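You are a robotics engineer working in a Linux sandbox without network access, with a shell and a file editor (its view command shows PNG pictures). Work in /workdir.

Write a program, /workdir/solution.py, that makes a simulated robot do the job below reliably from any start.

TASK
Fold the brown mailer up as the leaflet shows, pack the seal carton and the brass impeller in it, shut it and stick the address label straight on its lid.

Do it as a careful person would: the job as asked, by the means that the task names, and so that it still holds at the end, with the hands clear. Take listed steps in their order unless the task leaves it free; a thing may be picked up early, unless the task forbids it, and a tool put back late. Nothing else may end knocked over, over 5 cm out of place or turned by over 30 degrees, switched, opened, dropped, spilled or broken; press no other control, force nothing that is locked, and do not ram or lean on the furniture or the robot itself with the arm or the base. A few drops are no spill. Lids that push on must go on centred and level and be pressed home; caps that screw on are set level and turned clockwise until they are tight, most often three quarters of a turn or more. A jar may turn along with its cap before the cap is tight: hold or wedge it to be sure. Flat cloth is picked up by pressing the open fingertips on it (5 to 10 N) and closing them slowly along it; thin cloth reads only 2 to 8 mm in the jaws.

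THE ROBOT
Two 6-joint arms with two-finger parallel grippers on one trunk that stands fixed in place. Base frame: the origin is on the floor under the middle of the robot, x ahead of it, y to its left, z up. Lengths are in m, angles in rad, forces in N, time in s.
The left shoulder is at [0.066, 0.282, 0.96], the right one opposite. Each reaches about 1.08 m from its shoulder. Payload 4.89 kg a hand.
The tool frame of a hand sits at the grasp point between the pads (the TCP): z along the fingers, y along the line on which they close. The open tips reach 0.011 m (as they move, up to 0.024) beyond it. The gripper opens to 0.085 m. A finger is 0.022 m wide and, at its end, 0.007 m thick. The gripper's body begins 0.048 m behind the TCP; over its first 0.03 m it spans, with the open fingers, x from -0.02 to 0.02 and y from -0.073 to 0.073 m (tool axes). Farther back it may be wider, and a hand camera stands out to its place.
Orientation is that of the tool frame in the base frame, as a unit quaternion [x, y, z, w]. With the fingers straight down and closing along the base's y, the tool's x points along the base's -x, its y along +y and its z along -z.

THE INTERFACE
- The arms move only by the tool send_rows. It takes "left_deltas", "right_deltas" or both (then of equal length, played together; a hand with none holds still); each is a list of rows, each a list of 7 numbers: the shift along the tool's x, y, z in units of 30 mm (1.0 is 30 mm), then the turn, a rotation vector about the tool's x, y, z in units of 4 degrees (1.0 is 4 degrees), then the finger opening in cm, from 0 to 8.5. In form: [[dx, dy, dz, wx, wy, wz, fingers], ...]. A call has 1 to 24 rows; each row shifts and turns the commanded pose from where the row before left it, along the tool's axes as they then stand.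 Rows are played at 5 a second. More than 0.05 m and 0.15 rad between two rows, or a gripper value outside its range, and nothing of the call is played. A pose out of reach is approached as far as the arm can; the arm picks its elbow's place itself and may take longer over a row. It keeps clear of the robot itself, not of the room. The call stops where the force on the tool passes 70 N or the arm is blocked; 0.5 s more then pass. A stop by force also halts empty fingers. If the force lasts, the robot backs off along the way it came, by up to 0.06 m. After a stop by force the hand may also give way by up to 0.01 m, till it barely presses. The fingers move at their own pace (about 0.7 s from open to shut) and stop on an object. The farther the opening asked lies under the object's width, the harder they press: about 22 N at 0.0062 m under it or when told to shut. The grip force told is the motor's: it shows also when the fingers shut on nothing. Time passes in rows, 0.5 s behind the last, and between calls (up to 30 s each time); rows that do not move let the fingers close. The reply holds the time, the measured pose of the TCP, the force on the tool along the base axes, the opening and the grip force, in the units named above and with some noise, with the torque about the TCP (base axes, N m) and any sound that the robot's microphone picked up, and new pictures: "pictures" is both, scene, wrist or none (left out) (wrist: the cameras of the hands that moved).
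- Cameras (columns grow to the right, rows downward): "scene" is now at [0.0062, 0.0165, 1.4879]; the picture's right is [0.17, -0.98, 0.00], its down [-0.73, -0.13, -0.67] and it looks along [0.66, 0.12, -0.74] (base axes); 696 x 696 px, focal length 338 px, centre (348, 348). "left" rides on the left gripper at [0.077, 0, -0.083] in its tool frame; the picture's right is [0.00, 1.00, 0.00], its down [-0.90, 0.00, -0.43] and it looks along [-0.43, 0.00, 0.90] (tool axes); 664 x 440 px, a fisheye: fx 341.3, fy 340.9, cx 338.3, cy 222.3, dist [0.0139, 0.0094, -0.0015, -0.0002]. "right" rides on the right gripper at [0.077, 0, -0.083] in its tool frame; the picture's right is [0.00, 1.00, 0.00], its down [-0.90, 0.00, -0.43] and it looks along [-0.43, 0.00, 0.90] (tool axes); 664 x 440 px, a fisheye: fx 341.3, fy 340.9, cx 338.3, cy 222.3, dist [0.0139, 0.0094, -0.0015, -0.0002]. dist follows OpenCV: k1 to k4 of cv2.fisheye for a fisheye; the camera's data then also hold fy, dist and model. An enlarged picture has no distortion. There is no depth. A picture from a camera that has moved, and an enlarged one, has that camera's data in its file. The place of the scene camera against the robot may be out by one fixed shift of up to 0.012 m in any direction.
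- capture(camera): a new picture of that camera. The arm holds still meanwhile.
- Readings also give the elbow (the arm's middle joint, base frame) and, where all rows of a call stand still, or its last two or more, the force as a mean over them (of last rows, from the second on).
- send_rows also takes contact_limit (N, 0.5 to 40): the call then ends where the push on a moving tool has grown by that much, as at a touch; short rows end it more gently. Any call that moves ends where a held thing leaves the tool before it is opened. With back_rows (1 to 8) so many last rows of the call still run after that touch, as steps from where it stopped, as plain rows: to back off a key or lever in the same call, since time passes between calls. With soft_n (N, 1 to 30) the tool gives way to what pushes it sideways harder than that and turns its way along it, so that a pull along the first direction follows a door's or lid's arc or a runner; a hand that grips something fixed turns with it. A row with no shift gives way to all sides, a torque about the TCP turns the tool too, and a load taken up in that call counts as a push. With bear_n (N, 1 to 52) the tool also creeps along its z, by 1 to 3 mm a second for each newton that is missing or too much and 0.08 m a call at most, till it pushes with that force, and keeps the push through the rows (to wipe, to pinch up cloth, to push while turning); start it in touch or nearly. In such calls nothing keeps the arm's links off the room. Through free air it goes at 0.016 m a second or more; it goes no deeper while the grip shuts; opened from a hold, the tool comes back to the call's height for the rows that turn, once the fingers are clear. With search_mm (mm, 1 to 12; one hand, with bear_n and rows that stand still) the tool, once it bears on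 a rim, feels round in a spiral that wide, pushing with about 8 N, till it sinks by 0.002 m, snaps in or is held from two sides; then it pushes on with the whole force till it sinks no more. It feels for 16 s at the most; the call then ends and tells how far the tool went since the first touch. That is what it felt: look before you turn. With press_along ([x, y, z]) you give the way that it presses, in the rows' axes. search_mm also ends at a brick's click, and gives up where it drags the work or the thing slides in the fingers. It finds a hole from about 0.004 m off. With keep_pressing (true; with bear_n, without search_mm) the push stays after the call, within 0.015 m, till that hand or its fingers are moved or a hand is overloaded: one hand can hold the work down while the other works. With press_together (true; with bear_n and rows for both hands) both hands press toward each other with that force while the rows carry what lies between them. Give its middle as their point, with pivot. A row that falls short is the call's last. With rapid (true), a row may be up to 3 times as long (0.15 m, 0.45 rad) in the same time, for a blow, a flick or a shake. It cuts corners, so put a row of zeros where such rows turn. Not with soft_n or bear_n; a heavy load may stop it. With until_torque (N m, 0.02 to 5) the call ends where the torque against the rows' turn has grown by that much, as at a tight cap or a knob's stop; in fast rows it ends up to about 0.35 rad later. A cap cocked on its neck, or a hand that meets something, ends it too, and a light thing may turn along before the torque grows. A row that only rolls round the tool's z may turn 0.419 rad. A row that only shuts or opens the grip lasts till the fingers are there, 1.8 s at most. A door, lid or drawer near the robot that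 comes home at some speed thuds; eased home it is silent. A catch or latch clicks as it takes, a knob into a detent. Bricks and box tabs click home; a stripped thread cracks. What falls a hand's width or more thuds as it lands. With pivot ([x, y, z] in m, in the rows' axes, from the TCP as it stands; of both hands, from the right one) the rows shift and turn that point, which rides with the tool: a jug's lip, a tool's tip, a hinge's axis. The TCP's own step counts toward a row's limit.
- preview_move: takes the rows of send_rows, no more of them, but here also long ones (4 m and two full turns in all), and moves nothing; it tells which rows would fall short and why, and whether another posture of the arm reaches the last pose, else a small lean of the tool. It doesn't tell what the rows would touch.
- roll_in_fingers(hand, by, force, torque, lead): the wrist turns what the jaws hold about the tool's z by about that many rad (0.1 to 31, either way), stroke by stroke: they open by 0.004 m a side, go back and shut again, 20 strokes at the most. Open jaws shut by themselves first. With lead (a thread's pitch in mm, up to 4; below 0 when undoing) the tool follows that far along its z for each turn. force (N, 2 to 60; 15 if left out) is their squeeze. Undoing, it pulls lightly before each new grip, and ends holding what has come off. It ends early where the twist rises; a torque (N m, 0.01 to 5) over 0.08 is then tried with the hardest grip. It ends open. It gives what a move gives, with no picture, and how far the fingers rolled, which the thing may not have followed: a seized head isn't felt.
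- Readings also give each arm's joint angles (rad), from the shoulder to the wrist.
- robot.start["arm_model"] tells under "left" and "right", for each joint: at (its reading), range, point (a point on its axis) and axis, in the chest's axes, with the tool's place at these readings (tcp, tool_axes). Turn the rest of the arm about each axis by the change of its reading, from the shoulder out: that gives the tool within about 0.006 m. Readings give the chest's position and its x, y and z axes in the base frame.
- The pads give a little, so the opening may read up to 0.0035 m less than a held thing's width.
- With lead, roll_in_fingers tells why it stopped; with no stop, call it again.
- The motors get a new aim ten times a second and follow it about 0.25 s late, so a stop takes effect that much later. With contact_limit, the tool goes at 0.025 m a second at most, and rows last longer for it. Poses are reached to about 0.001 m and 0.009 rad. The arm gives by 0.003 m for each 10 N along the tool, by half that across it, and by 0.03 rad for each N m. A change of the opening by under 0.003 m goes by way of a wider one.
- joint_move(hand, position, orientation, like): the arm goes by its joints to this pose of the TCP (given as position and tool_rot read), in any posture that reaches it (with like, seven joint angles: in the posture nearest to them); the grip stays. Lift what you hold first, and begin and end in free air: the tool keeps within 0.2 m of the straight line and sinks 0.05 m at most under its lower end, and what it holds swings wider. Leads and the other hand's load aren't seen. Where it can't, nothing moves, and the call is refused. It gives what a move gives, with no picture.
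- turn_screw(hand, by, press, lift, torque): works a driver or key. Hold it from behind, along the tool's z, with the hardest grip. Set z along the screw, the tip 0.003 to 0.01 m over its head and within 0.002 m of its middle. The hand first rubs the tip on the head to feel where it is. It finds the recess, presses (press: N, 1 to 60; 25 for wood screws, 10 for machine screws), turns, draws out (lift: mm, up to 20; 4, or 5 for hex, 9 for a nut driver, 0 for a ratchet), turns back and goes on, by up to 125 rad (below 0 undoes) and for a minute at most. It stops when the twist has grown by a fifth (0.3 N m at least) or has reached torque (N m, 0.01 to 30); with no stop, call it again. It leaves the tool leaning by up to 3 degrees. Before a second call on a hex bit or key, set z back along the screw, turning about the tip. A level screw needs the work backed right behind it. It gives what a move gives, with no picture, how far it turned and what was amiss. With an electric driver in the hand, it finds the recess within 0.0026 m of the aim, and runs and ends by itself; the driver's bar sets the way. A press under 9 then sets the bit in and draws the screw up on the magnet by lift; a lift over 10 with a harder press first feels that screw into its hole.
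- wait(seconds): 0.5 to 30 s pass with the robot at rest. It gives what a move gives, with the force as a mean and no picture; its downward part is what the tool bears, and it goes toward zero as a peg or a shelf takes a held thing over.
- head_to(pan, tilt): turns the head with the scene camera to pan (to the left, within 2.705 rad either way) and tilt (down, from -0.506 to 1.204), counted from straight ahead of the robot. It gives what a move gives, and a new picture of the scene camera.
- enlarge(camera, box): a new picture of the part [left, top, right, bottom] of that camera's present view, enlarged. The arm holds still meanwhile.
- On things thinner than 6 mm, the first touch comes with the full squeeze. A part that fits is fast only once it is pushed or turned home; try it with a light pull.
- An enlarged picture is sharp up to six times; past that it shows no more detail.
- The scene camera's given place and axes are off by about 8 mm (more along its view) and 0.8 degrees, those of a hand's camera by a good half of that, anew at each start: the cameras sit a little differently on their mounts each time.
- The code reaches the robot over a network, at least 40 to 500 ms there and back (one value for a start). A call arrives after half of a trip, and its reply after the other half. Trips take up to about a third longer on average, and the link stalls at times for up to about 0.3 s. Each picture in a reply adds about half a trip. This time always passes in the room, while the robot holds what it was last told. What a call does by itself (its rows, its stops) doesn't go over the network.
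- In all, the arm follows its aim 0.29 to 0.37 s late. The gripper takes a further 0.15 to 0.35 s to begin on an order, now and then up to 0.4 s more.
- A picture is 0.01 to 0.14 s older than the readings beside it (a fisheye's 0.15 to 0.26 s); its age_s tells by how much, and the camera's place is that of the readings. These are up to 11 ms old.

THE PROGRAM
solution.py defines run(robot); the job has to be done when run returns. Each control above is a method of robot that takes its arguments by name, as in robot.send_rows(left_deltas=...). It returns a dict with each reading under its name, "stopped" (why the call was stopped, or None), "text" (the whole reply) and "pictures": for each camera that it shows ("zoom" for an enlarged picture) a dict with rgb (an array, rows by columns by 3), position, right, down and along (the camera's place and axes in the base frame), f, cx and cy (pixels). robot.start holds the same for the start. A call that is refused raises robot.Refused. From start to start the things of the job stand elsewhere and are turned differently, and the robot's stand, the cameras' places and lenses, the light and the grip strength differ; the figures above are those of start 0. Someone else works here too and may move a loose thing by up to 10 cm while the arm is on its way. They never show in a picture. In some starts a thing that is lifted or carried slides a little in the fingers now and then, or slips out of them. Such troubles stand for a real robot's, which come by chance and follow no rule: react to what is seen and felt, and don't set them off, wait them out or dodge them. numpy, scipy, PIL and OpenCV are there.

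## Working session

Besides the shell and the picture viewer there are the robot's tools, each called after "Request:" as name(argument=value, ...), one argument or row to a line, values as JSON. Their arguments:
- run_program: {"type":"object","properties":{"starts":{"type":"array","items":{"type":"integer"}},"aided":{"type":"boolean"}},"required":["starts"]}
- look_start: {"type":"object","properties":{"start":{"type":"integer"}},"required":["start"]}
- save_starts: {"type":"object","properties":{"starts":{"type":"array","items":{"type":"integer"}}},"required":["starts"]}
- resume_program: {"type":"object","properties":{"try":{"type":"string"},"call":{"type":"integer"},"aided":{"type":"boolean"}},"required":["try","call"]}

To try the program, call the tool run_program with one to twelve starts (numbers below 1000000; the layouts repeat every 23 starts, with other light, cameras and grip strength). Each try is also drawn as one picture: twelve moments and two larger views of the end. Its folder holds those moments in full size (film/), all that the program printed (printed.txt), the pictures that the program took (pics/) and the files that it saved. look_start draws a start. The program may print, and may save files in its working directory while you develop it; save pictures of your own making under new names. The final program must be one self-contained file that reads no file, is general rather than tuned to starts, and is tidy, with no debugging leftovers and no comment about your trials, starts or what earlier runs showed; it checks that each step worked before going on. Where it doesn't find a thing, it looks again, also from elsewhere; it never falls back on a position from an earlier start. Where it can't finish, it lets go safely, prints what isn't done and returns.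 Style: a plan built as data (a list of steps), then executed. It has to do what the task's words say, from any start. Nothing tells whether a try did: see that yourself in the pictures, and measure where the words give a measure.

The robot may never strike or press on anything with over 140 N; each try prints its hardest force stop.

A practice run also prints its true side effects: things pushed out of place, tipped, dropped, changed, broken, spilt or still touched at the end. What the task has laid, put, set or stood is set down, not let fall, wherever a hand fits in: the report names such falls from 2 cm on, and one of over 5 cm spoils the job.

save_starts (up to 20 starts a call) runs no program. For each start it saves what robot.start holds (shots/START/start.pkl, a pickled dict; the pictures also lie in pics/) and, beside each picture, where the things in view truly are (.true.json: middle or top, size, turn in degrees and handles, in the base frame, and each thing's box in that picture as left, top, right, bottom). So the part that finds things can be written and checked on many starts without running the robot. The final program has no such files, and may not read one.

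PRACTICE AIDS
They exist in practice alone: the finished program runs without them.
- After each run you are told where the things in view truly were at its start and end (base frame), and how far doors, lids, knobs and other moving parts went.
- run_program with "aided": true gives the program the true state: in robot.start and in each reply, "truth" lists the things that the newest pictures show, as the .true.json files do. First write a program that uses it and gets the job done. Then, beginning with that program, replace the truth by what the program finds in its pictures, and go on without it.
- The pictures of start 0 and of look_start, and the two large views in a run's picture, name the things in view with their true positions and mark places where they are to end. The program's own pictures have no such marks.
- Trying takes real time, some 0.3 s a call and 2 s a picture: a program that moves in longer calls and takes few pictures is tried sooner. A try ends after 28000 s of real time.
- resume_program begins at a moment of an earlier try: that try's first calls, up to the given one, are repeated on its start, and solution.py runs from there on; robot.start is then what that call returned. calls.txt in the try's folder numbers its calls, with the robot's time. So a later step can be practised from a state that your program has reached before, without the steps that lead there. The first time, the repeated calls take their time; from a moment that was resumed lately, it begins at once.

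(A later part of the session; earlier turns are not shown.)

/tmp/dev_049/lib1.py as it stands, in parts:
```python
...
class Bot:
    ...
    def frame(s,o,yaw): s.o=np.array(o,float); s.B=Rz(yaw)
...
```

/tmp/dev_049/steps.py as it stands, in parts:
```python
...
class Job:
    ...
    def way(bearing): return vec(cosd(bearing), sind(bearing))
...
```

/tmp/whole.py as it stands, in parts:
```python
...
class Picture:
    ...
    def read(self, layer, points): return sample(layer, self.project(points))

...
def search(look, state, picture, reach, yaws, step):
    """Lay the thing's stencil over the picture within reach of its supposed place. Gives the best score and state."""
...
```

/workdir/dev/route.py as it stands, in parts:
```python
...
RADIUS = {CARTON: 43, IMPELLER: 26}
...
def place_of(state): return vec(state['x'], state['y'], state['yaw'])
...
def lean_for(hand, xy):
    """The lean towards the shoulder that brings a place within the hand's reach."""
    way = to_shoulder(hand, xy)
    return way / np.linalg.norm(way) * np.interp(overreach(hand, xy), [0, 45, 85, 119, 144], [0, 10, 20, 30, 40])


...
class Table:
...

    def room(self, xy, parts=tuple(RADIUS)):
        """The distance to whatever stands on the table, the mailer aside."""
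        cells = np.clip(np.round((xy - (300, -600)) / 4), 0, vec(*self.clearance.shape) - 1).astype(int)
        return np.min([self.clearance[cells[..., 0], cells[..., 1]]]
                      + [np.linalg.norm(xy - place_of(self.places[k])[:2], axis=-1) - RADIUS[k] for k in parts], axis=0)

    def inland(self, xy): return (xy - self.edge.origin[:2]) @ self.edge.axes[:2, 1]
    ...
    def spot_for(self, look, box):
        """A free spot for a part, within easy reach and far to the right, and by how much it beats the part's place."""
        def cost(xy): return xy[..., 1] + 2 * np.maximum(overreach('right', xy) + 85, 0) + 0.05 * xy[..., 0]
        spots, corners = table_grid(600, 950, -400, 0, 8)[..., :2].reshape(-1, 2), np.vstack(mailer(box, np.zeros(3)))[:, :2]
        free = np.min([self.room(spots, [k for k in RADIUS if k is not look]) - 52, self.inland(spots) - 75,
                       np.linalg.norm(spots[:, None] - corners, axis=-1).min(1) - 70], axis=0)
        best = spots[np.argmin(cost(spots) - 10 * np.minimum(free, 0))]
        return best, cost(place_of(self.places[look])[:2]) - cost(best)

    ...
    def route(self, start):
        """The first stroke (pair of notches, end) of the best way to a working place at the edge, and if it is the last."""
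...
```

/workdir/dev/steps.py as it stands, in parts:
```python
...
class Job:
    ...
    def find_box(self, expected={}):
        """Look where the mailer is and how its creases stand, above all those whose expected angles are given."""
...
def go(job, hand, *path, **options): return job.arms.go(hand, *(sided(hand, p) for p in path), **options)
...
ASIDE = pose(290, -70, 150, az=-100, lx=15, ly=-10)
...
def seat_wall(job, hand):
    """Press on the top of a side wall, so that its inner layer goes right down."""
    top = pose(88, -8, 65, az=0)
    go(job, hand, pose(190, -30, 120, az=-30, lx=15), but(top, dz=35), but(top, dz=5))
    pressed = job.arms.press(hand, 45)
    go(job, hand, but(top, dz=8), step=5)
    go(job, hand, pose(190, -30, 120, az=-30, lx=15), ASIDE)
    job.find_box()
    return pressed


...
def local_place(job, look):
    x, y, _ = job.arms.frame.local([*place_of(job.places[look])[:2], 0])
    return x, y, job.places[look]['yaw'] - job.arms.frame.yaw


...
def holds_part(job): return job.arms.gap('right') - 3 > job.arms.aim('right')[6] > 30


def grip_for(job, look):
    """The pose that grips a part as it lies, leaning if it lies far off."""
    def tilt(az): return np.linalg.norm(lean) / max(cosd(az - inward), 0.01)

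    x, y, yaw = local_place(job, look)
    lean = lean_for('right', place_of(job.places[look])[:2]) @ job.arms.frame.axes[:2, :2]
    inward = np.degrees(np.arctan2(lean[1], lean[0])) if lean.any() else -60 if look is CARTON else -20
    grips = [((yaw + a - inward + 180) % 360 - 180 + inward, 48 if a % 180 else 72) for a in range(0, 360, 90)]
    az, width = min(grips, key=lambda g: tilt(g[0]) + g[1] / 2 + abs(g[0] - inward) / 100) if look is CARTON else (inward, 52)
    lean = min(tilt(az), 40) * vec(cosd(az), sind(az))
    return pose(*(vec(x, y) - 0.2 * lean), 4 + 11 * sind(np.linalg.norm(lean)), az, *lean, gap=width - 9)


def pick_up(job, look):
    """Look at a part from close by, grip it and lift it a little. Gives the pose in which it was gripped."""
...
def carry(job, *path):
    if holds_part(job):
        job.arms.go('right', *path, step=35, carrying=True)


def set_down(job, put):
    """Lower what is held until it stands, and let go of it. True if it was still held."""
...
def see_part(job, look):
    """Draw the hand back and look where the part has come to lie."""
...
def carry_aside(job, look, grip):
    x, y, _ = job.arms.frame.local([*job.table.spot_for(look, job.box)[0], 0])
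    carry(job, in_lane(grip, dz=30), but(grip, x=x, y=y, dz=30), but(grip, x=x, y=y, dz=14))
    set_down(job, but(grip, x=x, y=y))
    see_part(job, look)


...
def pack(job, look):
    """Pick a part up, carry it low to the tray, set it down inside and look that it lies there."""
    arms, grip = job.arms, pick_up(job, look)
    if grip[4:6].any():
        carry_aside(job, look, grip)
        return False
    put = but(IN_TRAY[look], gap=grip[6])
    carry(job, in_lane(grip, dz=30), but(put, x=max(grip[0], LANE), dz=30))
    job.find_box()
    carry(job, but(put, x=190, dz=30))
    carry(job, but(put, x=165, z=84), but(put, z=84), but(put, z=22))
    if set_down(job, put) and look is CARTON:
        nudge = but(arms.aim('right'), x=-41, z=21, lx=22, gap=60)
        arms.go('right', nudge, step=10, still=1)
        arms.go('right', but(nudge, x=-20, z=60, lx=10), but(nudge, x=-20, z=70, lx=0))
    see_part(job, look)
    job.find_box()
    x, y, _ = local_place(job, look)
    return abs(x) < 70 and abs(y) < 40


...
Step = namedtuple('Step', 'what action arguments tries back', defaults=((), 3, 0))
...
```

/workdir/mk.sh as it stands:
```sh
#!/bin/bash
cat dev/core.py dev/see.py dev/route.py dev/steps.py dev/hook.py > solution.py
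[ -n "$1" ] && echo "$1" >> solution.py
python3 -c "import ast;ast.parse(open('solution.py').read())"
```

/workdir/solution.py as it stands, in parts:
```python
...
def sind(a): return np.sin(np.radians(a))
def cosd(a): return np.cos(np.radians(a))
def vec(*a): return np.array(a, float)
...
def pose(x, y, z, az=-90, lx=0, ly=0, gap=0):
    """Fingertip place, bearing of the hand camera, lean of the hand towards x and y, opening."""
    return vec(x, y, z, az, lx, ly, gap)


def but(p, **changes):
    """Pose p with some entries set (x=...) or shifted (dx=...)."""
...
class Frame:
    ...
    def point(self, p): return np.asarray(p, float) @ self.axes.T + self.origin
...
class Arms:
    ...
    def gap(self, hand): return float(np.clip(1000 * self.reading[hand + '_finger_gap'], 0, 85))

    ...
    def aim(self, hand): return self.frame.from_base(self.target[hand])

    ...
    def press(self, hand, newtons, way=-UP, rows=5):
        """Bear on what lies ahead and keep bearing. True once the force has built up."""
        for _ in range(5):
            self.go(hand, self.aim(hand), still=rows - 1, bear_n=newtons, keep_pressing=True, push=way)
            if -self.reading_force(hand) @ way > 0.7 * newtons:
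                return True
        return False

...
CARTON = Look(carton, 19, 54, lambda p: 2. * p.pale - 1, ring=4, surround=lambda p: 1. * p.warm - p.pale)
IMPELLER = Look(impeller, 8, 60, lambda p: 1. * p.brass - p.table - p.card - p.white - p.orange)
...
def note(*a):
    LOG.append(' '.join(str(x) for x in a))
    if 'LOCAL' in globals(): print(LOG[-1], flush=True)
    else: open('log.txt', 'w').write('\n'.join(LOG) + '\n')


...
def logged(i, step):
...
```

View /tmp/a.png

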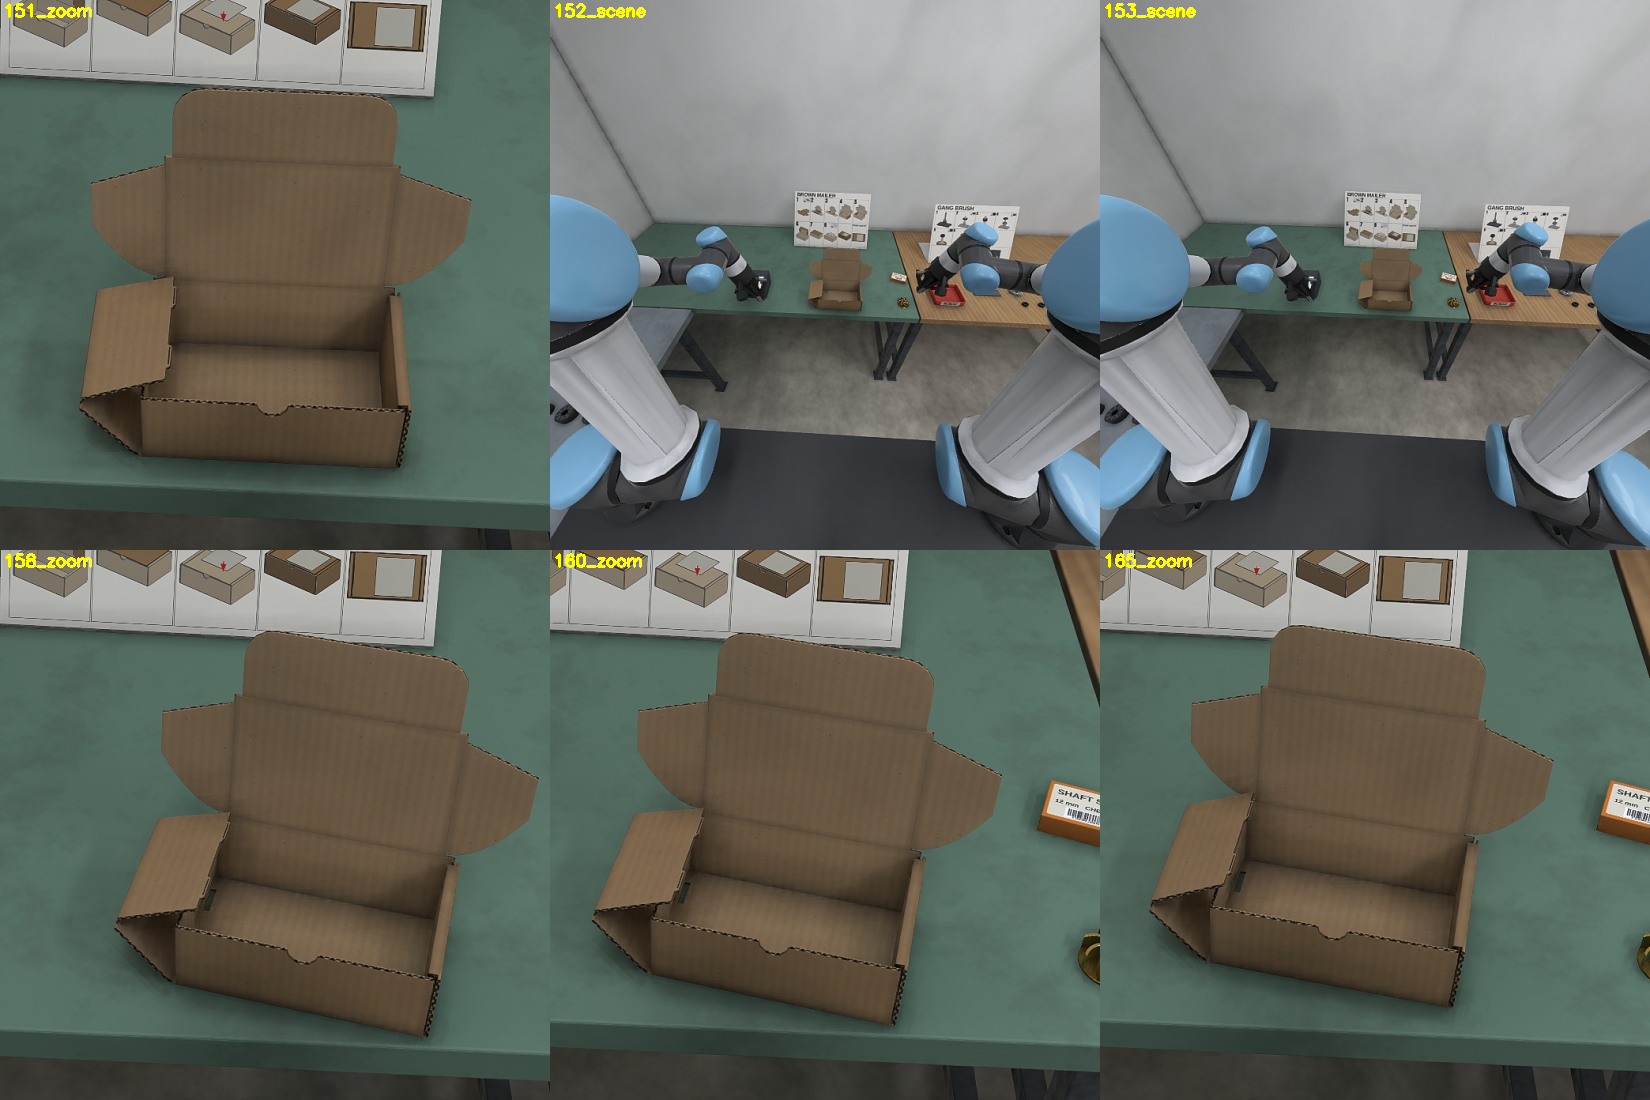

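```bash
cd /workdir && sed -n 278,312p dev/steps.py; for s in 24 25 26; do sed -n '/^10 /,/^13 /p' runs/052_start$s/log.txt | cut -c1-150 | grep -v "hold_front" | sed -n '6,14p;27,36p'; echo; done; for d in runs/05[12]_start*; do echo $d $(grep -E "^11 " $d/log.txt | grep -oE "R[OTI]=[0-9]+") $(grep -E "^13 " $d/log.txt | grep -oE "[LR][OTI]=[0-9]+") $(grep -E "^26 " $d/log.txt | cut -d' ' -f6-) $(grep -c click $d/log.txt) $(grep click $d/log.txt | sed 's/.*heard://' | tr '\n' ';'); done
```

```text
def roll_side(job, hand):
    """Raise a side flap, roll it over the ears between the open fingers, and press its tabs into their slots."""
    arms, flap = job.arms, [f'{hand} {part}' for part in ('outer', 'top', 'inner')]

    def jaws(x, z, lean, gap, y=0, ly=0):
        return pose(x + gap / 2 * cosd(lean), y, z - gap / 2 * sind(lean), lx=lean, ly=ly, gap=gap)

    def off_table(p): return but(p, dy=min(0, -14 - job.table.inland(arms.frame.point(sided(hand, p)[:3])[:2])) * (p[2] < 10))

    low = off_table(but(under_side(-3, 20), dz=-15))
    go(job, hand, PARK, pose(200, -90, 40, ly=-45), but(low, dy=-30), low)
    go(job, hand, *(off_table(under_side(a)) for a in (0, 12, 25, 40, 55, 70, 87)), step=20)
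    go(job, hand, jaws(104, 104, 10, 0, -25, -30), jaws(104, 104, 12, 70, -25, -30), step=15, still=2)
    go(job, hand, jaws(84, 102, 20, 70, -8, -10), jaws(65, 94, 20, 70), jaws(50, 82, 20, 70), step=20)
    go(job, hand, jaws(45, 62, 15, 62), jaws(50, 42, 8, 48), jaws(62, 34, 0, 36, 10, -15), step=10)
    clicks, pinch = arms.clicks, pose(89.8, 24, 21, ly=-35, gap=6.5)
    for _ in range(4):
        go(job, hand, pose(86, 22, 26, ly=-35, gap=24), pinch, step=8, still=3)
        if arms.gap(hand) > 10.4:
            go(job, hand, but(pinch, dz=5, gap=0), still=3)
            go(job, hand, pinch, still=2)
        arms.press(hand, 50)
        arms.go(hand, but(arms.aim(hand), gap=10), still=6, bear_n=50, keep_pressing=True, push=-UP)
        if arms.clicks > clicks:
            break
    arms.go(hand, but(arms.aim(hand), gap=30, dz=20), still=1)
    go(job, hand, pose(89.8, 0, 100, ly=-20, gap=30), PARK, ASIDE)
    job.box.update(dict.fromkeys(flap, 90))
    job.find_box({flap[0]: 90})
    return arms.clicks > clicks and job.box[flap[0]] > 80


def push_inland(job, hand):
    """Push the tray wholly onto the table and let go of it."""
      c91 R[78.5  8.  40.8] F[-1.8 -0.8  0.7] g36.3 
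      c92 R[87.9 21.8 26.4] F[-4.7 -6.2 12.6] g10.0 
    c93 !! stopped in row 5 (right hand): the held thing left the tool; the commanded pose is now the measured one
      c93 R[88.9 23.7 15.2] F[-2.3 -5.3 24.5] g9.4 touch
      c94 R[89.4 23.7 16. ] F[-2.  -2.3  6. ] g9.1 
      c95 R[89.  24.3 14.4] F[-0.2 -3.5 39.7] g9.8 
    c96 !! heard: click, click
      c96 R[88.4 22.8 12. ] F[-0.4 -4.7 49. ] g9.9 
      c97 R[89.3 24.7 14.1] F[-1.2  0.1  9.2] g30.1 
      c109 L[-83.6   0.1  71.5] F[-1.7 -0.4  1.7] g71.7 
      c110 L[-79.3   8.9  40. ] F[ 0.9 -1.   0.5] g37.0 
      c111 L[-89.5  23.   26. ] F[-0.4 -6.9 14.2] g9.7 
    c112 !! heard: click, click
      c112 L[-89.6  24.6  13.1] F[-2.8 -4.9 33.6] g9.7 
      c113 L[-88.9  23.4  11.3] F[-2.9 -7.  49.2] g10.3 
      c114 L[-88.9  25.4  13.6] F[-0.6 -2.  11.8] g30.3 
      c115 L[-290.5  -69.4  127. ] F[-0.7  1.4 -0.2] g0.1 
    fit c116 q0.90 true-est(-0.9 -1.5 z2.0 yaw -0.3 tilt 0) Ba 84/84 Li 0/0 LO 89/90
13 roll_side: True c116 t275 Fr=89 Ba=84 LFE=90 LBE=90 LO=90 LT=90 LI=89 RFE=90 RBE=90 RO=90 RT=82 RI=98

      c103 R[79.5  6.2 41. ] F[-2.3 -1.3 -0.4] g36.1 
      c104 R[89.2 21.4 27.9] F[-2.3 -7.3 14.5] g9.6 
      c105 R[89.2 24.4 16.2] F[-0.3 -5.9 30.8] g9.6 
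    c106 !! heard: click, click
      c106 R[89.1 22.  11.5] F[-1.5 -7.4 48. ] g10.4 
      c107 R[90.1 23.5 13.1] F[-1.2 -2.3  8.9] g30.3 
      c108 R[291.9 -68.5 129.1] F[ 0.5 -0.3  0.9] g0.0 
    fit c109 q0.94 true-est(0.1 -2.5 z2.0 yaw -0.1 tilt 0) Ba 84/84 Li -1/0 RO 89/90
11 roll_side: True c109 t286 Fr=90 Ba=84 LFE=88 LBE=79 RFE=90 RBE=90 RO=90 RT=87 RI=93
    c122 !! heard: click, click
      c122 L[-87.8  25.1  14.4] F[-0.9 -5.  30.5] g9.7 
      c123 L[-87.5  24.9  13.2] F[-2.3 -4.9 49.1] g9.7 
      c124 L[-87.2  22.6  10.6] F[-1.2 -7.  49.2] g10.1 
      c125 L[-88.6  24.4  12.7] F[ 2.3 -4.4  9.8] g29.9 
      c126 L[-292.1  -67.1  129. ] F[ 0.9 -0.3  0.2] g0.0 
    fit c127 q0.92 true-est(0.6 -3.2 z2.0 yaw -0.2 tilt 0) Ba 85/85 Li -1/0 LO 89/90
13 roll_side: True c127 t333 Fr=90 Ba=85 LFE=90 LBE=89 LO=90 LT=92 LI=87 RFE=90 RBE=90 RO=90 RT=87 RI=93

    c119 !! stopped in row 7 (right hand): the held thing left the tool; the commanded pose is now the measured one
      c119 R[78.7  4.8 42.1] F[ 2.3  2.6 -2. ] g34.3 touch
      c120 R[78.8  7.9 35.5] F[-0.9  0.9  0.9] g35.9 
      c121 R[88.3 22.9 28.1] F[-1.7 -8.1 14.4] g9.7 
      c122 R[88.3 25.5 16.1] F[ 0.8 -5.8 31.3] g10.0 
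      c123 R[87.8 23.8 13.1] F[-0.  -5.5 48.8] g10.7 
      c124 R[88.3 24.6 13.3] F[-8.9 -0.4 31.7] g9.9 
    c125 !! heard: click, click
      c125 R[88.4 24.7 12.5] F[-7.3 -3.6 45.8] g9.9 
      c137 L[-111.7  -36.9   87.8] F[-0.3 -1.7 -0.2] g0.0 
      c138 L[-137.3  -20.9   87.7] F[-1.1 -0.1  0.3] g70.2 
      c139 L[-83.   -0.2  70.1] F[-1.5 -0.7  1.3] g71.5 
      c140 L[-80.2   8.   41.8] F[ 1.6 -0.9  1.7] g36.6 
      c141 L[-86.9  19.5  31.9] F[  6.8 -10.   19.6] g15.3 
      c142 L[-88.3  22.2  30.5] F[ 2.2 -7.5  9.3] g9.5 
    c143 !! heard: click, click
      c143 L[-88.2  22.6  27.8] F[ 1.8 -2.4 12. ] g9.9 
      c144 L[-88.   23.1  12.6] F[ 1.9 -3.7 31.1] g9.9 
      c145 L[-88.3  21.9  11.3] F[ 0.5 -6.5 49.1] g9.9 

runs/051_start10 RO=90 RT=86 RI=93 LO=90 LT=91 LI=88 RO=90 RT=86 RI=93 LW=93 RT=86 RI=93 2 click, click; click, click;
runs/051_start14 RO=90 RT=89 RI=91 LO=90 LT=92 LI=88 RO=90 RT=88 RI=91 2 click, click; click, click;
runs/051_start16 RO=90 RT=88 RI=91 LO=90 LT=92 LI=88 RO=90 RT=88 RI=92 Tu=87 LW=95 RW=94 2 click, click; click, click;
runs/051_start17 RO=90 RT=90 RI=89 LO=90 LT=93 LI=86 RO=90 RT=90 RI=90 Li=93 Tu=86 LW=94 LT=93 LI=86 RW=94 2 click, click; click, click;
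runs/051_start18 RO=90 RT=88 RI=91 LO=90 LT=92 LI=87 RO=90 RT=88 RI=92 LW=94 2 click, click; click, click;
runs/051_start19 RO=90 RT=85 RI=94 LO=89 LT=91 LI=88 RO=90 RT=85 RI=94 LW=94 RW=93 RT=85 RI=94 2 click, click; click, click;
runs/051_start7 RO=90 RT=88 RI=92 LO=90 LT=92 LI=88 RO=90 RT=88 RI=92 Tu=87 2 click, click; click, click;
runs/051_start8 RO=89 RT=87 RI=92 LO=90 LT=92 LI=87 RO=90 RT=87 RI=92 LW=93 RW=93 RT=87 2 click, click; click, click;
runs/052_start23 RO=90 RT=90 RI=90 LO=90 LT=93 LI=86 RO=90 RT=90 RI=90 LW=94 LI=86 2 click, click; click, click;
runs/052_start24 RO=90 RT=82 RI=98 LO=90 LT=90 LI=89 RO=90 RT=82 RI=98 LW=94 RW=95 RT=81 RI=98 2 click, click; click, click;
runs/052_start25 RO=90 RT=87 RI=93 LO=90 LT=92 LI=87 RO=90 RT=87 RI=93 LW=96 RW=95 RT=86 RI=93 2 click, click; click, click;
runs/052_start26 RO=89 RT=88 RI=92 LO=90 LT=92 LI=88 RO=90 RT=88 RI=92 LW=95 RW=94 2 click, click; click, click;
runs/052_start27 RO=90 RT=86 RI=93 LO=90 LT=92 LI=88 RO=90 RT=86 RI=93 LW=93 RT=86 RI=94 2 click, click; click, click;
runs/052_start28 RO=89 RT=88 RI=91 LO=90 LT=92 LI=87 RO=90 RT=88 RI=91 Li=93 Tu=86 LW=94 2 click, click; click, click;
runs/052_start29 RO=90 RT=86 RI=94 LO=90 LT=92 LI=88 RO=90 RT=86 RI=94 RW=94 RT=85 RI=94 2 click, click; click, click;
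runs/052_start32 RO=89 RT=89 RI=90 LO=90 LT=91 LI=88 RO=90 RT=89 RI=91 2 click, click; click, click;
runs/052_start34 RO=89 RT=89 RI=90 LO=90 LT=92 LI=87 RO=90 RT=89 RI=90 LW=93 RW=94 2 click, click; click, click;
runs/052_start35 RO=90 RT=85 RI=94 LO=90 LT=90 LI=89 RO=90 RT=85 RI=95 RW=93 RT=84 RI=95 2 click, click; click, click;
runs/052_start36 RO=89 RT=88 RI=91 LO=90 LT=93 LI=87 RO=90 RT=88 RI=91 Tu=86 LW=94 LI=87 RW=95 2 click, click; click, click;
runs/052_start38 RO=89 RT=88 RI=91 LO=90 LT=92 LI=88 RO=90 RT=88 RI=91 RW=93 2 click, click; click, click;
```

```bash
cd /workdir && cat dev/stat.py; python3 dev/stat.py 050 051 052 | cut -c1-220; for d in runs/05[012]_start*; do python3 - $d <<'P'
import sys,re
L=open(sys.argv[1]+'/log.txt').read().split('\n')
out=[];n=0;cur=[]
for l in L:
    if re.match(r'\d+ \w+:',l):
        if 'roll_side' in l:
            out.append(sum(1 for c in cur if re.search(r'c\d+ [LR]\[',c)))
        cur=[]
    else: cur.append(l)
print(sys.argv[1][5:],out,end='; ')
P
done
```

```text
import re,sys,glob,numpy as np
from collections import defaultdict
V=defaultdict(list)
for d in sorted(sum([glob.glob(f'/workdir/runs/{r}_start*') for r in sys.argv[1:]],[])):
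    L=open(d+'/log.txt').read().split('\n'); pend=[]; last={}; ev=[]; force=[]
    for l in L:
        m=re.match(r'(\d+) (\w+): (\w+)',l)
        if m:
            k='%02d %s'%(int(m[1]),m[2])
            for p in pend:
                V[k,'q'].append(float(re.search(r'q([\d.]+)',p)[1]))
                e=re.search(r'true-est\(([-\d.]+) ([-\d.]+) z\S+ yaw ([-\d.]+)',p)
                if e: V[k,'err'].append(np.hypot(float(e[1]),float(e[2])))
                for n,a in re.findall(r'(\w+) (-?\d+)/',p):
                    if n not in('Ba','Li') or m[2] in('raise_back','right_back_wall'): V[k,n].append(float(a))
            if force: V[k,'F'].append(max(force))
            pend=[]; force=[]
        elif l.startswith('    fit'): pend.append(l)
        elif l.startswith('      c'):
            force+=[np.linalg.norm([float(x) for x in f.split()]) for f in re.findall(r'F\[([^\]]+)\]',l)]
        elif l.startswith('    find'):
            f=re.match(r'    find (c\d+) (\w+) (\w+) (\[.*?\])? ?true (\[.*\])?',l)
            if f[3]=='False': ev.append('%s %s not found'%(f[1],f[2]))
            elif f[5]:
                a,t=[np.array([float(x) for x in s[1:-1].split()]) for s in (f[4],f[5])]
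                V['find',f[2]].append(np.linalg.norm((a-t)[:2]))
                if V['find',f[2]][-1]>6: ev.append('%s %s off %.0f'%(f[1],f[2],V['find',f[2]][-1]))
        elif '!!' in l and 'click' not in l and 'as much' not in l and 'row 7' not in l: ev.append(l.strip()[:110])
    if ev: print(d.split('/')[-1],ev)
keys=sorted({k for k,_ in V})
for k in keys: print(k,' '.join(('%s %.2f'%(n,min(v)) if n=='q' else '%s<%.0f'%(n,max(v)) if n in('err','F') else '%s %.0f..%.0f'%(n,min(v),max(v))) for (kk,n),v in V.items() if kk==k))
052_start23 ['c145 !! stopped in row 8 (right hand): the held thing left the tool; the commanded pose is now the measured on', 'c258 !! stopped in row 4 (left hand): the held thing left the tool; the commanded pose is no
052_start24 ['c93 !! stopped in row 5 (right hand): the held thing left the tool; the commanded pose is now the measured one']
052_start27 ['c203 !! stopped in row 9 (right hand): the held thing left the tool; the commanded pose is now the measured on', 'c205 !! stopped in row 8 (right hand): the held thing left the tool; the commanded pose is n
052_start28 ['c208 !! stopped in row 8 (right hand): the held thing left the tool; the commanded pose is now the measured on']
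052_start29 ['c231 !! stopped in row 4 (left hand): the held thing left the tool; the commanded pose is now the measured one']
052_start32 ['c241 !! stopped in row 4 (left hand): the held thing left the tool; the commanded pose is now the measured one']
052_start34 ['c251 !! stopped in row 4 (left hand): the held thing left the tool; the commanded pose is now the measured one']
052_start38 ['c252 !! stopped in row 4 (left hand): the held thing left the tool; the commanded pose is now the measured one']
00 survey q 0.76 err<2 F<1
01 make_room F<2
02 make_room F<3
03 slide_blank q 0.07 err<75 F<10
04 raise_back q 0.95 err<3 Ba 81..85 Li -0..2 F<24
05 raise_front q 0.97 err<3 Fr 51..55 F<32
06 hold_front q 0.96 err<4 F<6
07 fold_ears q 0.97 err<4 LFE 90..90 LBE 74..78 F<2
08 hold_front q 0.96 err<4 F<4
09 fold_ears q 0.99 err<4 RFE 90..90 RBE 74..80 F<2
10 right_back_wall q 0.99 err<4 Ba 79..83 Li 0..1 F<2
11 roll_side q 0.91 err<4 RO 89..90 F<52
12 hold_front q 0.94 err<4 F<5
13 roll_side q 0.89 err<5 LO 89..90 F<51
14 push_inland q 0.89 err<4 F<14
15 pack q 0.89 err<4 F<2
16 pack q 0.88 err<4 F<3
17 take_wing F<3
18 fold_tuck q 0.86 err<4 Tu 54..63 F<6
19 take_wing F<3
20 swing_wings q 0.85 err<4 LW 49..52 RW 49..53 F<9
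21 pinch_wings q 0.73 err<4 LW 89..96 RW 88..102 F<3
22 shut_lid q 0.71 err<5 Tu 90..90 F<14
23 peel_label F<7
24 lay_label q 0.83 err<4 F<7
25 press_label q 0.82 err<4 Tu 78..90 F<3
26 clear_hands F<1
find label 0..4 carton 0..3 impeller 0..4
050_start1 [10, 10]; 050_start11 [13, 12]; 050_start13 [10, 10]; 050_start15 [13, 13]; 050_start2 [10, 12]; 050_start3 [13, 17]; 050_start4 [13, 10]; 050_start5 [13, 12]; 051_start10 [13, 10]; 051_start14 [17, 12]; 051_start16 [13, 10]; 051_start17 [15, 13]; 051_start18 [14, 10]; 051_start19 [11, 23]; 051_start7 [13, 11]; 051_start8 [13, 11]; 052_start23 [13, 12]; 052_start24 [12, 10]; 052_start25 [10, 11]; 052_start26 [14, 12]; 052_start27 [11, 12]; 052_start28 [15, 12]; 052_start29 [12, 13]; 052_start32 [15, 10]; 052_start34 [15, 13]; 052_start35 [12, 17]; 052_start36 [13, 11]; 052_start38 [15, 13]; 
```

```bash
cd /workdir && sed -n '/^12 /,/^13 /p' runs/051_start19/log.txt | cut -c1-150; sed -n '/^10 /,/^11 /p' runs/051_start14/log.txt | cut -c1-150; sed -n '/^12 /,/^13 /p' runs/052_start35/log.txt | cut -c1-150;  sed -n '/^12 /,/^13 /p' runs/050_start3/log.txt | cut -c1-150
```

```text
12 hold_front: True c99 t244 Fr=90 Ba=84 LFE=84 LBE=77 RFE=90 RBE=90 RO=90 RT=85 RI=94
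      c100 L[-197.   -37.4  -52. ] F[-0.5  0.2 -0.1] g0.0 
      c101 L[-112.4  -36.6   88.6] F[-0.8 -1.2 -0.4] g0.0 
      c102 L[-137.   -21.3   88.4] F[-0.9 -0.2 -0. ] g69.9 
      c103 L[-83.9  -0.9  71.5] F[-2.1 -0.7  1.2] g71.3 
      c104 L[-79.7   9.   41. ] F[ 1.3 -1.4  1.3] g37.1 
      c105 L[-85.6  20.6  31.4] F[  6.6 -11.9  21.5] g17.3 
      c106 L[-86.2  21.4  30.2] F[ 7.7 -8.5 13.8] g17.2 
      c107 L[-86.3  21.3  30.5] F[ 6.7 -8.  22.2] g16.6 
      c108 L[-88.2  23.5  14.8] F[ 3.9 -5.1 28.7] g11.0 
      c109 L[-88.2  23.3  14.4] F[ 0.7 -4.  45.3] g11.0 
      c110 L[-87.9  22.3  13.2] F[ 1.6 -5.2 49.4] g11.0 
      c111 L[-88.   23.1  13.7] F[ 9.3 -8.2 32.5] g11.0 
      c112 L[-88.4  23.2  13.7] F[ 8.8 -8.1 22.6] g11.1 
      c113 L[-88.6  23.2  13.9] F[ 8.  -5.7 32.2] g11.1 
      c114 L[-88.6  23.1  13.7] F[ 6.5 -6.6 46.6] g11.1 
      c115 L[-88.5  22.8  13. ] F[ 3.9 -9.3 49.8] g11.1 
      c116 L[-89.2  23.9  13.8] F[15.5 -7.6 30. ] g10.5 
      c117 L[-90.4  24.2  13.8] F[12.  -7.5 20.6] g9.8 
    c118 !! heard: click, click
      c118 L[-90.2  24.1  12.5] F[ 9.3 -8.6 27.7] g10.2 
      c119 L[-89.9  24.5  11.6] F[  7.7 -10.4  44.9] g10.2 
      c120 L[-90.1  24.3  11.3] F[ 7.7 -9.  49.6] g10.2 
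      c121 L[-91.4  25.5  12.8] F[10.9 -4.7 11.4] g30.0 
      c122 L[-294.3  -67.6  127.7] F[ 0.1 -0.  -0.5] g0.0 
    fit c123 q0.90 true-est(1.3 -1.3 z2.0 yaw 0.2 tilt 0) Ba 84/84 Li -0/0 LO 89/89
13 roll_side: True c123 t292 Fr=90 Ba=84 LFE=90 LBE=89 LO=89 LT=91 LI=88 RFE=90 RBE=90 RO=90 RT=85 RI=94
10 right_back_wall: True c86 t195 Fr=90 Ba=80 LFE=86 LBE=76 RFE=85 RBE=78
      c87 R[196.1 -36.9 -50.2] F[ 0.2 -0.4 -0.1] g0.0 
      c88 R[111.3 -36.   89.2] F[ 1.1 -0.  -0.4] g0.0 
      c89 R[137.1 -20.2  90. ] F[ 0.9 -0.4 -0.7] g70.3 
      c90 R[83.1  0.  70.6] F[1.  0.4 0.7] g70.8 
      c91 R[79.7  8.1 41.2] F[-1.1 -1.1  1.6] g36.9 
      c92 R[87.9 20.9 29.5] F[ -2.1 -11.1  17.2] g12.7 
      c93 R[88.7 22.1 27.8] F[-0.9 -7.9  7. ] g9.1 
      c94 R[88.5 22.8 26.6] F[-1.5 -5.8 11.5] g10.5 
      c95 R[89.2 24.  15.5] F[ 0.5 -5.9 30.2] g10.0 
      c96 R[88.5 23.  13.5] F[ 2.2 -7.7 48.8] g10.5 
      c97 R[88.3 23.4 13. ] F[-5.5 -5.3 32.2] g10.5 
      c98 R[88.5 23.5 13. ] F[-5.4 -7.2 23.8] g10.3 
    c99 !! heard: click, click
      c99 R[88.5 23.5 12.9] F[-4.8 -7.  30.8] g10.3 
      c100 R[88.4 23.8 11.9] F[-3.9 -6.7 46.3] g10.1 
      c101 R[88.5 23.8 11.4] F[-2.9 -8.4 50.1] g10.1 
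      c102 R[89.4 24.6 12.7] F[-3.5 -2.7 13.1] g29.9 
      c103 R[292.6 -68.  125.7] F[ 0.   0.8 -0.3] g0.0 
    fit c104 q0.92 true-est(0.3 -1.8 z2.0 yaw -0.4 tilt 0) Ba 84/84 Li -0/0 RO 89/90
11 roll_side: True c104 t231 Fr=90 Ba=84 LFE=86 LBE=76 RFE=90 RBE=89 RO=90 RT=89 RI=91
12 hold_front: True c105 t251 Fr=90 Ba=84 LFE=87 LBE=77 RFE=90 RBE=90 RO=90 RT=85 RI=94
      c106 L[-196.3  -36.5  -49.9] F[0.3 0.4 0.3] g0.2 
      c107 L[-111.5  -35.7   89. ] F[-1.1  0.3 -0.4] g0.2 
      c108 L[-136.5  -20.6   89.8] F[-1.   0.  -0.3] g70.7 
      c109 L[-82.9   0.1  70.5] F[-1.6  0.4  1.5] g71.5 
      c110 L[-79.    8.6  41.1] F[ 0.5 -0.9  1. ] g36.6 
      c111 L[-86.1  20.8  30. ] F[ 4.6 -8.  15.8] g18.2 
      c112 L[-86.8  22.4  28.9] F[ 4.  -5.4  7.3] g16.8 
      c113 L[-87.6  22.4  29.2] F[ 2.3 -6.6 17.1] g14.7 
      c114 L[-88.6  24.1  14.9] F[-0.8 -6.3 34.3] g10.7 
      c115 L[-88.2  22.8  13.3] F[-2.1 -6.9 49.6] g10.7 
      c116 L[-87.5  24.3  14. ] F[ 3.9 -4.3 34.6] g10.7 
      c117 L[-87.9  24.2  14. ] F[ 4.8 -2.9 26.6] g10.4 
      c118 L[-88.2  24.   14. ] F[ 4.1 -3.7 34.3] g10.4 
    c119 !! heard: click, click
      c119 L[-88.6  24.3  11.7] F[ 1.8 -5.1 46.9] g10.1 
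      c120 L[-88.9  24.1  11.2] F[ 1.5 -6.5 49.8] g10.3 
      c121 L[-89.2  25.5  13. ] F[ 4.  -2.8 11.3] g30.2 
      c122 L[-292.6  -67.4  127.8] F[ 0.7  0.5 -0.6] g0.2 
    fit c123 q0.93 true-est(0.9 -1.2 z2.0 yaw -0.4 tilt 0) Ba 84/84 Li 0/0 LO 89/90
13 roll_side: True c123 t290 Fr=90 Ba=84 LFE=90 LBE=89 LO=90 LT=90 LI=89 RFE=90 RBE=90 RO=90 RT=85 RI=95
12 hold_front: True c143 t355 Fr=90 Ba=84 LFE=86 LBE=79 RFE=90 RBE=90 RO=90 RT=88 RI=91
      c144 L[-196.2  -39.9  -51.1] F[ 0.6 -0.4  0. ] g0.0 
      c145 L[-111.6  -36.    89.9] F[-1.2  0.  -0.4] g0.0 
      c146 L[-135.2  -19.5   90.6] F[-0.4  0.1 -0.1] g70.5 
      c147 L[-83.8  -1.6  71.8] F[-2.  -0.3  1.6] g71.8 
      c148 L[-79.3  10.   38.7] F[2.4 0.2 0.7] g37.3 
      c149 L[-86.3  19.8  30.1] F[ 8.3 -9.6 17.1] g18.1 
      c150 L[-86.8  20.9  29.1] F[ 6.5 -7.2  9.2] g17.2 
      c151 L[-87.1  20.8  28.8] F[ 6.6 -6.6 16.9] g17.0 
      c152 L[-88.8  22.5  14.5] F[-0.4 -6.1 35.8] g10.9 
      c153 L[-88.3  21.2  12.7] F[-1.7 -6.2 49.2] g10.9 
      c154 L[-87.5  23.2  13.4] F[  4.3 -10.4  33.5] g10.9 
      c155 L[-88.5  23.3  13.3] F[ 5.3 -7.5 25.3] g9.7 
    c156 !! heard: click, click
      c156 L[-88.5  23.4  12.1] F[ 3.8 -6.6 31.4] g9.7 
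      c157 L[-88.5  23.6  11.4] F[ 1.9 -7.9 47. ] g9.7 
      c158 L[-88.6  23.4  11. ] F[ 2.9 -6.5 49.4] g10.0 
      c159 L[-89.6  25.7  12.6] F[ 2.9 -1.6  9.9] g30.4 
      c160 L[-292.2  -66.5  130.4] F[-0.3  0.2  0. ] g0.1 
    fit c161 q0.94 true-est(1.4 -3.8 z2.0 yaw -0.2 tilt 0) Ba 84/85 Li -0/0 LO 89/90
13 roll_side: True c161 t396 Fr=90 Ba=85 LFE=90 LBE=89 LO=90 LT=91 LI=88 RFE=90 RBE=90 RO=90 RT=88 RI=91
```

```bash
cd /workdir && python3 - <<'P'
p='dev/steps.py'; s=open(p).read()
def rep(a,b):
    global s
    assert s.count(a)==1,(s.count(a),a)
    s=s.replace(a,b)
rep('''    for _ in range(4):
        go(job, hand, pose(86, 22, 26, ly=-35, gap=24), pinch, step=8, still=3)
        if arms.gap(hand) > 10.4:
            go(job, hand, but(pinch, dz=5, gap=0), still=3)
''','''    for relief in (5, 5, 10, 10, 15, 15, 15):
        go(job, hand, pose(86, 22, 26, ly=-35, gap=24), pinch, step=8, still=3)
        if arms.gap(hand) > 10.4 or relief > 5:
            go(job, hand, but(pinch, dz=relief, gap=0), still=3)
''')
rep('''    top = pose(88, -8, 65, az=0)
    go(job, hand, pose(190, -30, 120, az=-30, lx=15), but(top, dz=35), but(top, dz=5))
    pressed = job.arms.press(hand, 45)
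    go(job, hand, but(top, dz=8), step=5)
    go(job, hand, pose(190, -30, 120, az=-30, lx=15), ASIDE)
    job.find_box()
    return pressed
''','''    top, beside, wall = pose(88, -8, 65, az=0), pose(190, -30, 125, az=-30, lx=15), f'{hand} outer'
    go(job, hand, beside, but(top, dz=35), but(top, dz=5))
    pressed = job.arms.press(hand, 45)
    job.arms.go(hand, but(job.arms.aim(hand), dz=50), step=10, still=1)
    go(job, hand, beside, ASIDE)
    return job.find_box({wall: 90})[wall] > 80 and pressed
''')
rep('''    """The pose that grips a part as it lies, leaning if it lies far off."""
    def tilt(az): return np.linalg.norm(lean) / max(cosd(az - inward), 0.01)

    x, y, yaw = local_place(job, look)
    lean = lean_for('right', place_of(job.places[look])[:2]) @ job.arms.frame.axes[:2, :2]
    inward = np.degrees(np.arctan2(lean[1], lean[0])) if lean.any() else -60 if look is CARTON else -20
    grips = [((yaw + a - inward + 180) % 360 - 180 + inward, 48 if a % 180 else 72) for a in range(0, 360, 90)]
    az, width = min(grips, key=lambda g: tilt(g[0]) + g[1] / 2 + abs(g[0] - inward) / 100) if look is CARTON else (inward, 52)
''','''    """The pose that grips a part as it lies: leaning if it lies far off, and turned away from what was in the way."""
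    def tilt(az): return np.linalg.norm(lean) / max(cosd(az - inward), 0.01)

    def awkwardness(grip):
        az, width = grip
        fingers = job.arms.frame.point((x, y, 0) + np.outer((-1, 1), vec(-sind(az), cosd(az), 0)) * (width / 2 + 14))
        room = job.table.room(fingers[:, :2], without=look).min()
        return tilt(az) + width / 2 + abs(az - inward) / 100 + 3 * job.attempt * max(12 - room, 0)

    x, y, yaw = local_place(job, look)
    lean = lean_for('right', place_of(job.places[look])[:2]) @ job.arms.frame.axes[:2, :2]
    inward = np.degrees(np.arctan2(lean[1], lean[0])) if lean.any() else -60 if look is CARTON else -20
    if look is CARTON:
        grips = [((yaw + a - inward + 180) % 360 - 180 + inward, 48 if a % 180 else 72) for a in range(0, 360, 90)]
    else:
        grips = [(inward + a, 52) for a in range(-120, 31, 30)]
    az, width = min(grips, key=awkwardness)
''')
rep('''    if grip[4:6].any():
        carry_aside''','''    if grip[4:6].any() or grip[6] > 50:
        carry_aside''')
open(p,'w').write(s)
p='dev/route.py'; s=open(p).read()
rep('''    def room(self, xy, parts=tuple(RADIUS)):
        """The distance to whatever stands on the table, the mailer aside."""''','''    def room(self, xy, without=None):
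        """The distance to whatever stands on the table, the mailer and the given part aside."""''')
rep('''        return np.min([self.clearance[cells[..., 0], cells[..., 1]]]
                      + [np.linalg.norm(xy - place_of(self.places[k])[:2], axis=-1) - RADIUS[k] for k in parts], axis=0)
''','''        parts = [np.linalg.norm(xy - place_of(self.places[k])[:2], axis=-1) - RADIUS[k] for k in RADIUS if k is not without]
        return np.min([self.clearance[cells[..., 0], cells[..., 1]], *parts], axis=0)
''')
rep("self.room(spots, [k for k in RADIUS if k is not look]) - 52","self.room(spots, without=look) - 52")
open(p,'w').write(s)
P
cat > /tmp/extra.py <<'P'
def crowd(job):
    grip = pick_up(job, IMPELLER); x, y, yaw = local_place(job, CARTON)
    g = grip_for(job, CARTON); d = vec(-sind(g[3]), cosd(g[3])); d = d if d[0] < 0 else -d
    x, y = vec(x, y) + 55 * d
    put = pose(x, y, 4, az=g[3] - 90 if g[3] > -60 else g[3] + 90, gap=grip[6])
    carry(job, but(grip, dz=40), but(put, dz=40), but(put, dz=14)); set_down(job, put); see_part(job, IMPELLER)
    return True
def move(job, look):
    g = pick_up(job, look); held = holds_part(job); note('grip', g, held)
    carry_aside(job, look, g)
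    return held
def crowd_then(job): return crowd(job)
PLAN = PLAN[:3] + [logged(3, Step('crowd', crowd)), logged(4, Step('move', move, (CARTON,), tries=5)), logged(5, Step('crowd', crowd)), logged(6, Step('move', move, (IMPELLER,), tries=5))]
P
./mk.sh "$(cat /tmp/extra.py)"; tail -3 solution.py | cut -c1-100
```

```text
    return held
def crowd_then(job): return crowd(job)
PLAN = PLAN[:3] + [logged(3, Step('crowd', crowd)), logged(4, Step('move', move, (CARTON,), tries=5)
```

Request:
run_program(
  starts=[1,4],
  aided=true,
)

```text
start 1: the program ran to its end; ended at 149 s after 89 calls; force stops 0; side effects: none; picture: runs/054_start1/film.png
truly, at the start (base frame, m): brown mailer middle [0.743, 0.005, 0.741], turned -83.0 degrees; seal carton middle [0.834, -0.328, 0.749], turned -110.0 degrees; brown mailer inside top [0.747, 0.006, 0.743], turned -83.0 degrees; brass impeller middle [0.967, -0.136, 0.749], turned 139.0 degrees; address label middle [0.688, 0.352, 0.815], turned -89.0 degrees; label feeder middle [0.723, 0.353, 0.777], turned -89.0 degrees; brown mailer left inner wall middle [0.72, 0.198, 0.741], turned to 0.0 degrees (shut 90.0, open 0.0); brown mailer left wall top middle [0.724, 0.164, 0.741], turned to 0.0 degrees (shut 90.0, open 0.0); brown mailer left outer wall middle [0.728, 0.129, 0.741], turned to -0.0 degrees (shut 90.0, open 0.0); brown mailer left front ear middle [0.644, 0.109, 0.741], turned to -0.0 degrees (shut 90.0, open 0.0); brown mailer left back ear middle [0.816, 0.13, 0.741], turned to 0.0 degrees (shut 90.0, open 0.0); brown mailer left lid wing middle [0.904, 0.131, 0.741], turned to 0.0 degrees (shut 90.0, open 0.0); brown mailer front wall middle [0.656, -0.006, 0.741], turned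 to 0.0 degrees (shut 90.0, open 0.0); brown mailer back wall middle [0.831, 0.016, 0.741], turned to -0.0 degrees (shut 90.0, open 0.0); brown mailer right inner wall middle [0.767, -0.188, 0.741], turned to 0.0 degrees (shut 90.0, open 0.0); brown mailer right front ear middle [0.671, -0.12, 0.741], turned to -0.0 degrees (shut 90.0, open 0.0)
truly, at the end (base frame, m): brown mailer middle [0.743, 0.005, 0.741], turned -83.0 degrees; seal carton middle [0.682, -0.32, 0.749], turned -110.0 degrees; brown mailer inside top [0.747, 0.006, 0.743], turned -83.0 degrees; brass impeller middle [0.832, -0.328, 0.749], turned -39.0 degrees; address label middle [0.688, 0.352, 0.815], turned -89.0 degrees; brown mailer left back ear middle [0.816, 0.13, 0.741], turned to 0.0 degrees (shut 90.0, open 0.0); brown mailer left wall top middle [0.724, 0.164, 0.741], turned to 0.0 degrees (shut 90.0, open 0.0); brown mailer left inner wall middle [0.72, 0.198, 0.741], turned to 0.0 degrees (shut 90.0, open 0.0); brown mailer left outer wall middle [0.728, 0.129, 0.741], turned to -0.0 degrees (shut 90.0, open 0.0); brown mailer right front ear middle [0.671, -0.12, 0.741], turned to -0.0 degrees (shut 90.0, open 0.0); brown mailer left lid wing middle [0.904, 0.131, 0.741], turned to 0.0 degrees (shut 90.0, open 0.0); brown mailer right inner wall middle [0.767, -0.188, 0.741], turned to 0.0 degrees (shut 90.0, open 0.0); label feeder middle [0.723, 0.353, 0.777], turned -89.0 degrees; brown mailer left front ear middle [0.644, 0.109, 0.741], turned to -0.0 degrees (shut 90.0, open 0.0); brown mailer right wall top middle [0.763, -0.154, 0.741], turned to 0.0 degrees (shut 90.0, open 0.0); brown mailer back wall middle [0.831, 0.016, 0.741], turned to -0.0 degrees (shut 90.0,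 open 0.0)
truly, parts that move: brown mailer left inner wall turns from 90 (shut) to 0 (open) degrees: 0 at the start, 0 to 0 on the way, 0 at the end; brown mailer left wall top turns from 90 (shut) to 0 (open) degrees: 0 at the start, 0 to 0 on the way, 0 at the end; brown mailer left outer wall turns from 90 (shut) to 0 (open) degrees: -0 at the start, -0 to -0 on the way, -0 at the end; brown mailer left front ear turns from 90 (shut) to 0 (open) degrees: -0 at the start, -0 to -0 on the way, -0 at the end; brown mailer left back ear turns from 90 (shut) to 0 (open) degrees: 0 at the start, 0 to 0 on the way, 0 at the end; brown mailer left lid wing turns from 90 (shut) to 0 (open) degrees: 0 at the start, 0 to 0 on the way, 0 at the end; brown mailer front wall turns from 90 (shut) to 0 (open) degrees: 0 at the start, 0 to 0 on the way, 0 at the end; brown mailer back wall turns from 90 (shut) to 0 (open) degrees: -0 at the start, -0 to -0 on the way, -0 at the end
The mailer is folded, packed, shut and labelled.
repeats 4:move 6:move

start 4: the program ran to its end; ended at 167 s after 101 calls; force stops 0; side effects: none; picture: runs/054_start4/film.png
truly, at the start (base frame, m): brown mailer middle [0.745, 0.057, 0.741], turned -92.0 degrees; seal carton middle [0.825, -0.208, 0.749], turned -134.0 degrees; brown mailer inside top [0.749, 0.057, 0.743], turned -92.0 degrees; brass impeller middle [0.919, -0.165, 0.749], turned 149.0 degrees; address label middle [0.765, 0.419, 0.815], turned -110.0 degrees; label feeder middle [0.798, 0.407, 0.777], turned -110.0 degrees; brown mailer right inner wall middle [0.737, -0.137, 0.741], turned to 0.0 degrees (shut 90.0, open 0.0); brown mailer left inner wall middle [0.752, 0.251, 0.741],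 turned to 0.0 degrees (shut 90.0, open 0.0); brown mailer left wall top middle [0.751, 0.216, 0.741], turned to 0.0 degrees (shut 90.0, open 0.0); brown mailer left front ear middle [0.663, 0.175, 0.741], turned to -0.0 degrees (shut 90.0, open 0.0); brown mailer right wall top middle [0.739, -0.103, 0.741], turned to 0.0 degrees (shut 90.0, open 0.0); scrap tray middle [0.73, -0.47, 0.755], turned -90.0 degrees; brown mailer right front ear middle [0.654, -0.055, 0.741], turned to -0.0 degrees (shut 90.0, open 0.0); brown mailer left outer wall middle [0.75, 0.182, 0.741], turned to -0.0 degrees (shut 90.0, open 0.0); brown mailer right outer wall middle [0.74, -0.068, 0.741], turned to -0.0 degrees (shut 90.0, open 0.0); brown mailer left back ear middle [0.836, 0.168, 0.741], turned to 0.0 degrees (shut 90.0, open 0.0)
truly, at the end (base frame, m): brown mailer middle [0.745, 0.057, 0.741], turned -92.0 degrees; seal carton middle [0.713, -0.273, 0.749], turned -135.0 degrees; brown mailer inside top [0.749, 0.057, 0.743], turned -92.0 degrees; brass impeller middle [0.815, -0.27, 0.749], turned -80.0 degrees; address label middle [0.765, 0.419, 0.815], turned -110.0 degrees; brown mailer left outer wall middle [0.75, 0.182, 0.741], turned to -0.0 degrees (shut 90.0, open 0.0); brown mailer left wall top middle [0.751, 0.216, 0.741], turned to 0.0 degrees (shut 90.0, open 0.0); brown mailer left back ear middle [0.836, 0.168, 0.741], turned to 0.0 degrees (shut 90.0, open 0.0); brown mailer left inner wall middle [0.752, 0.251, 0.741], turned to 0.0 degrees (shut 90.0, open 0.0); brown mailer left front ear middle [0.663, 0.175, 0.741], turned to -0.0 degrees (shut 90.0, open 0.0); brown mailer back wall middle [0.833, 0.053, 0.741], turned to -0.0 degrees (shut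 90.0, open 0.0); brown mailer left lid wing middle [0.924, 0.155, 0.741], turned to 0.0 degrees (shut 90.0, open 0.0); brown mailer right inner wall middle [0.737, -0.137, 0.741], turned to 0.0 degrees (shut 90.0, open 0.0); brown mailer right wall top middle [0.739, -0.103, 0.741], turned to 0.0 degrees (shut 90.0, open 0.0); brown mailer front wall middle [0.657, 0.06, 0.741], turned to 0.0 degrees (shut 90.0, open 0.0); brown mailer right front ear middle [0.654, -0.055, 0.741], turned to -0.0 degrees (shut 90.0, open 0.0)
truly, parts that move: brown mailer right inner wall turns from 90 (shut) to 0 (open) degrees: 0 at the start, 0 to 0 on the way, 0 at the end; brown mailer left inner wall turns from 90 (shut) to 0 (open) degrees: 0 at the start, 0 to 0 on the way, 0 at the end; brown mailer left wall top turns from 90 (shut) to 0 (open) degrees: 0 at the start, 0 to 0 on the way, 0 at the end; brown mailer left front ear turns from 90 (shut) to 0 (open) degrees: -0 at the start, -0 to -0 on the way, -0 at the end; brown mailer right wall top turns from 90 (shut) to 0 (open) degrees: 0 at the start, 0 to 0 on the way, 0 at the end; brown mailer right front ear turns from 90 (shut) to 0 (open) degrees: -0 at the start, -0 to -0 on the way, -0 at the end; brown mailer left outer wall turns from 90 (shut) to 0 (open) degrees: -0 at the start, -0 to -0 on the way, -0 at the end; brown mailer right outer wall turns from 90 (shut) to 0 (open) degrees: -0 at the start, -0 to -0 on the way, -0 at the end
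The mailer is folded, packed, shut and labelled.
repeats 4:move 6:move
```

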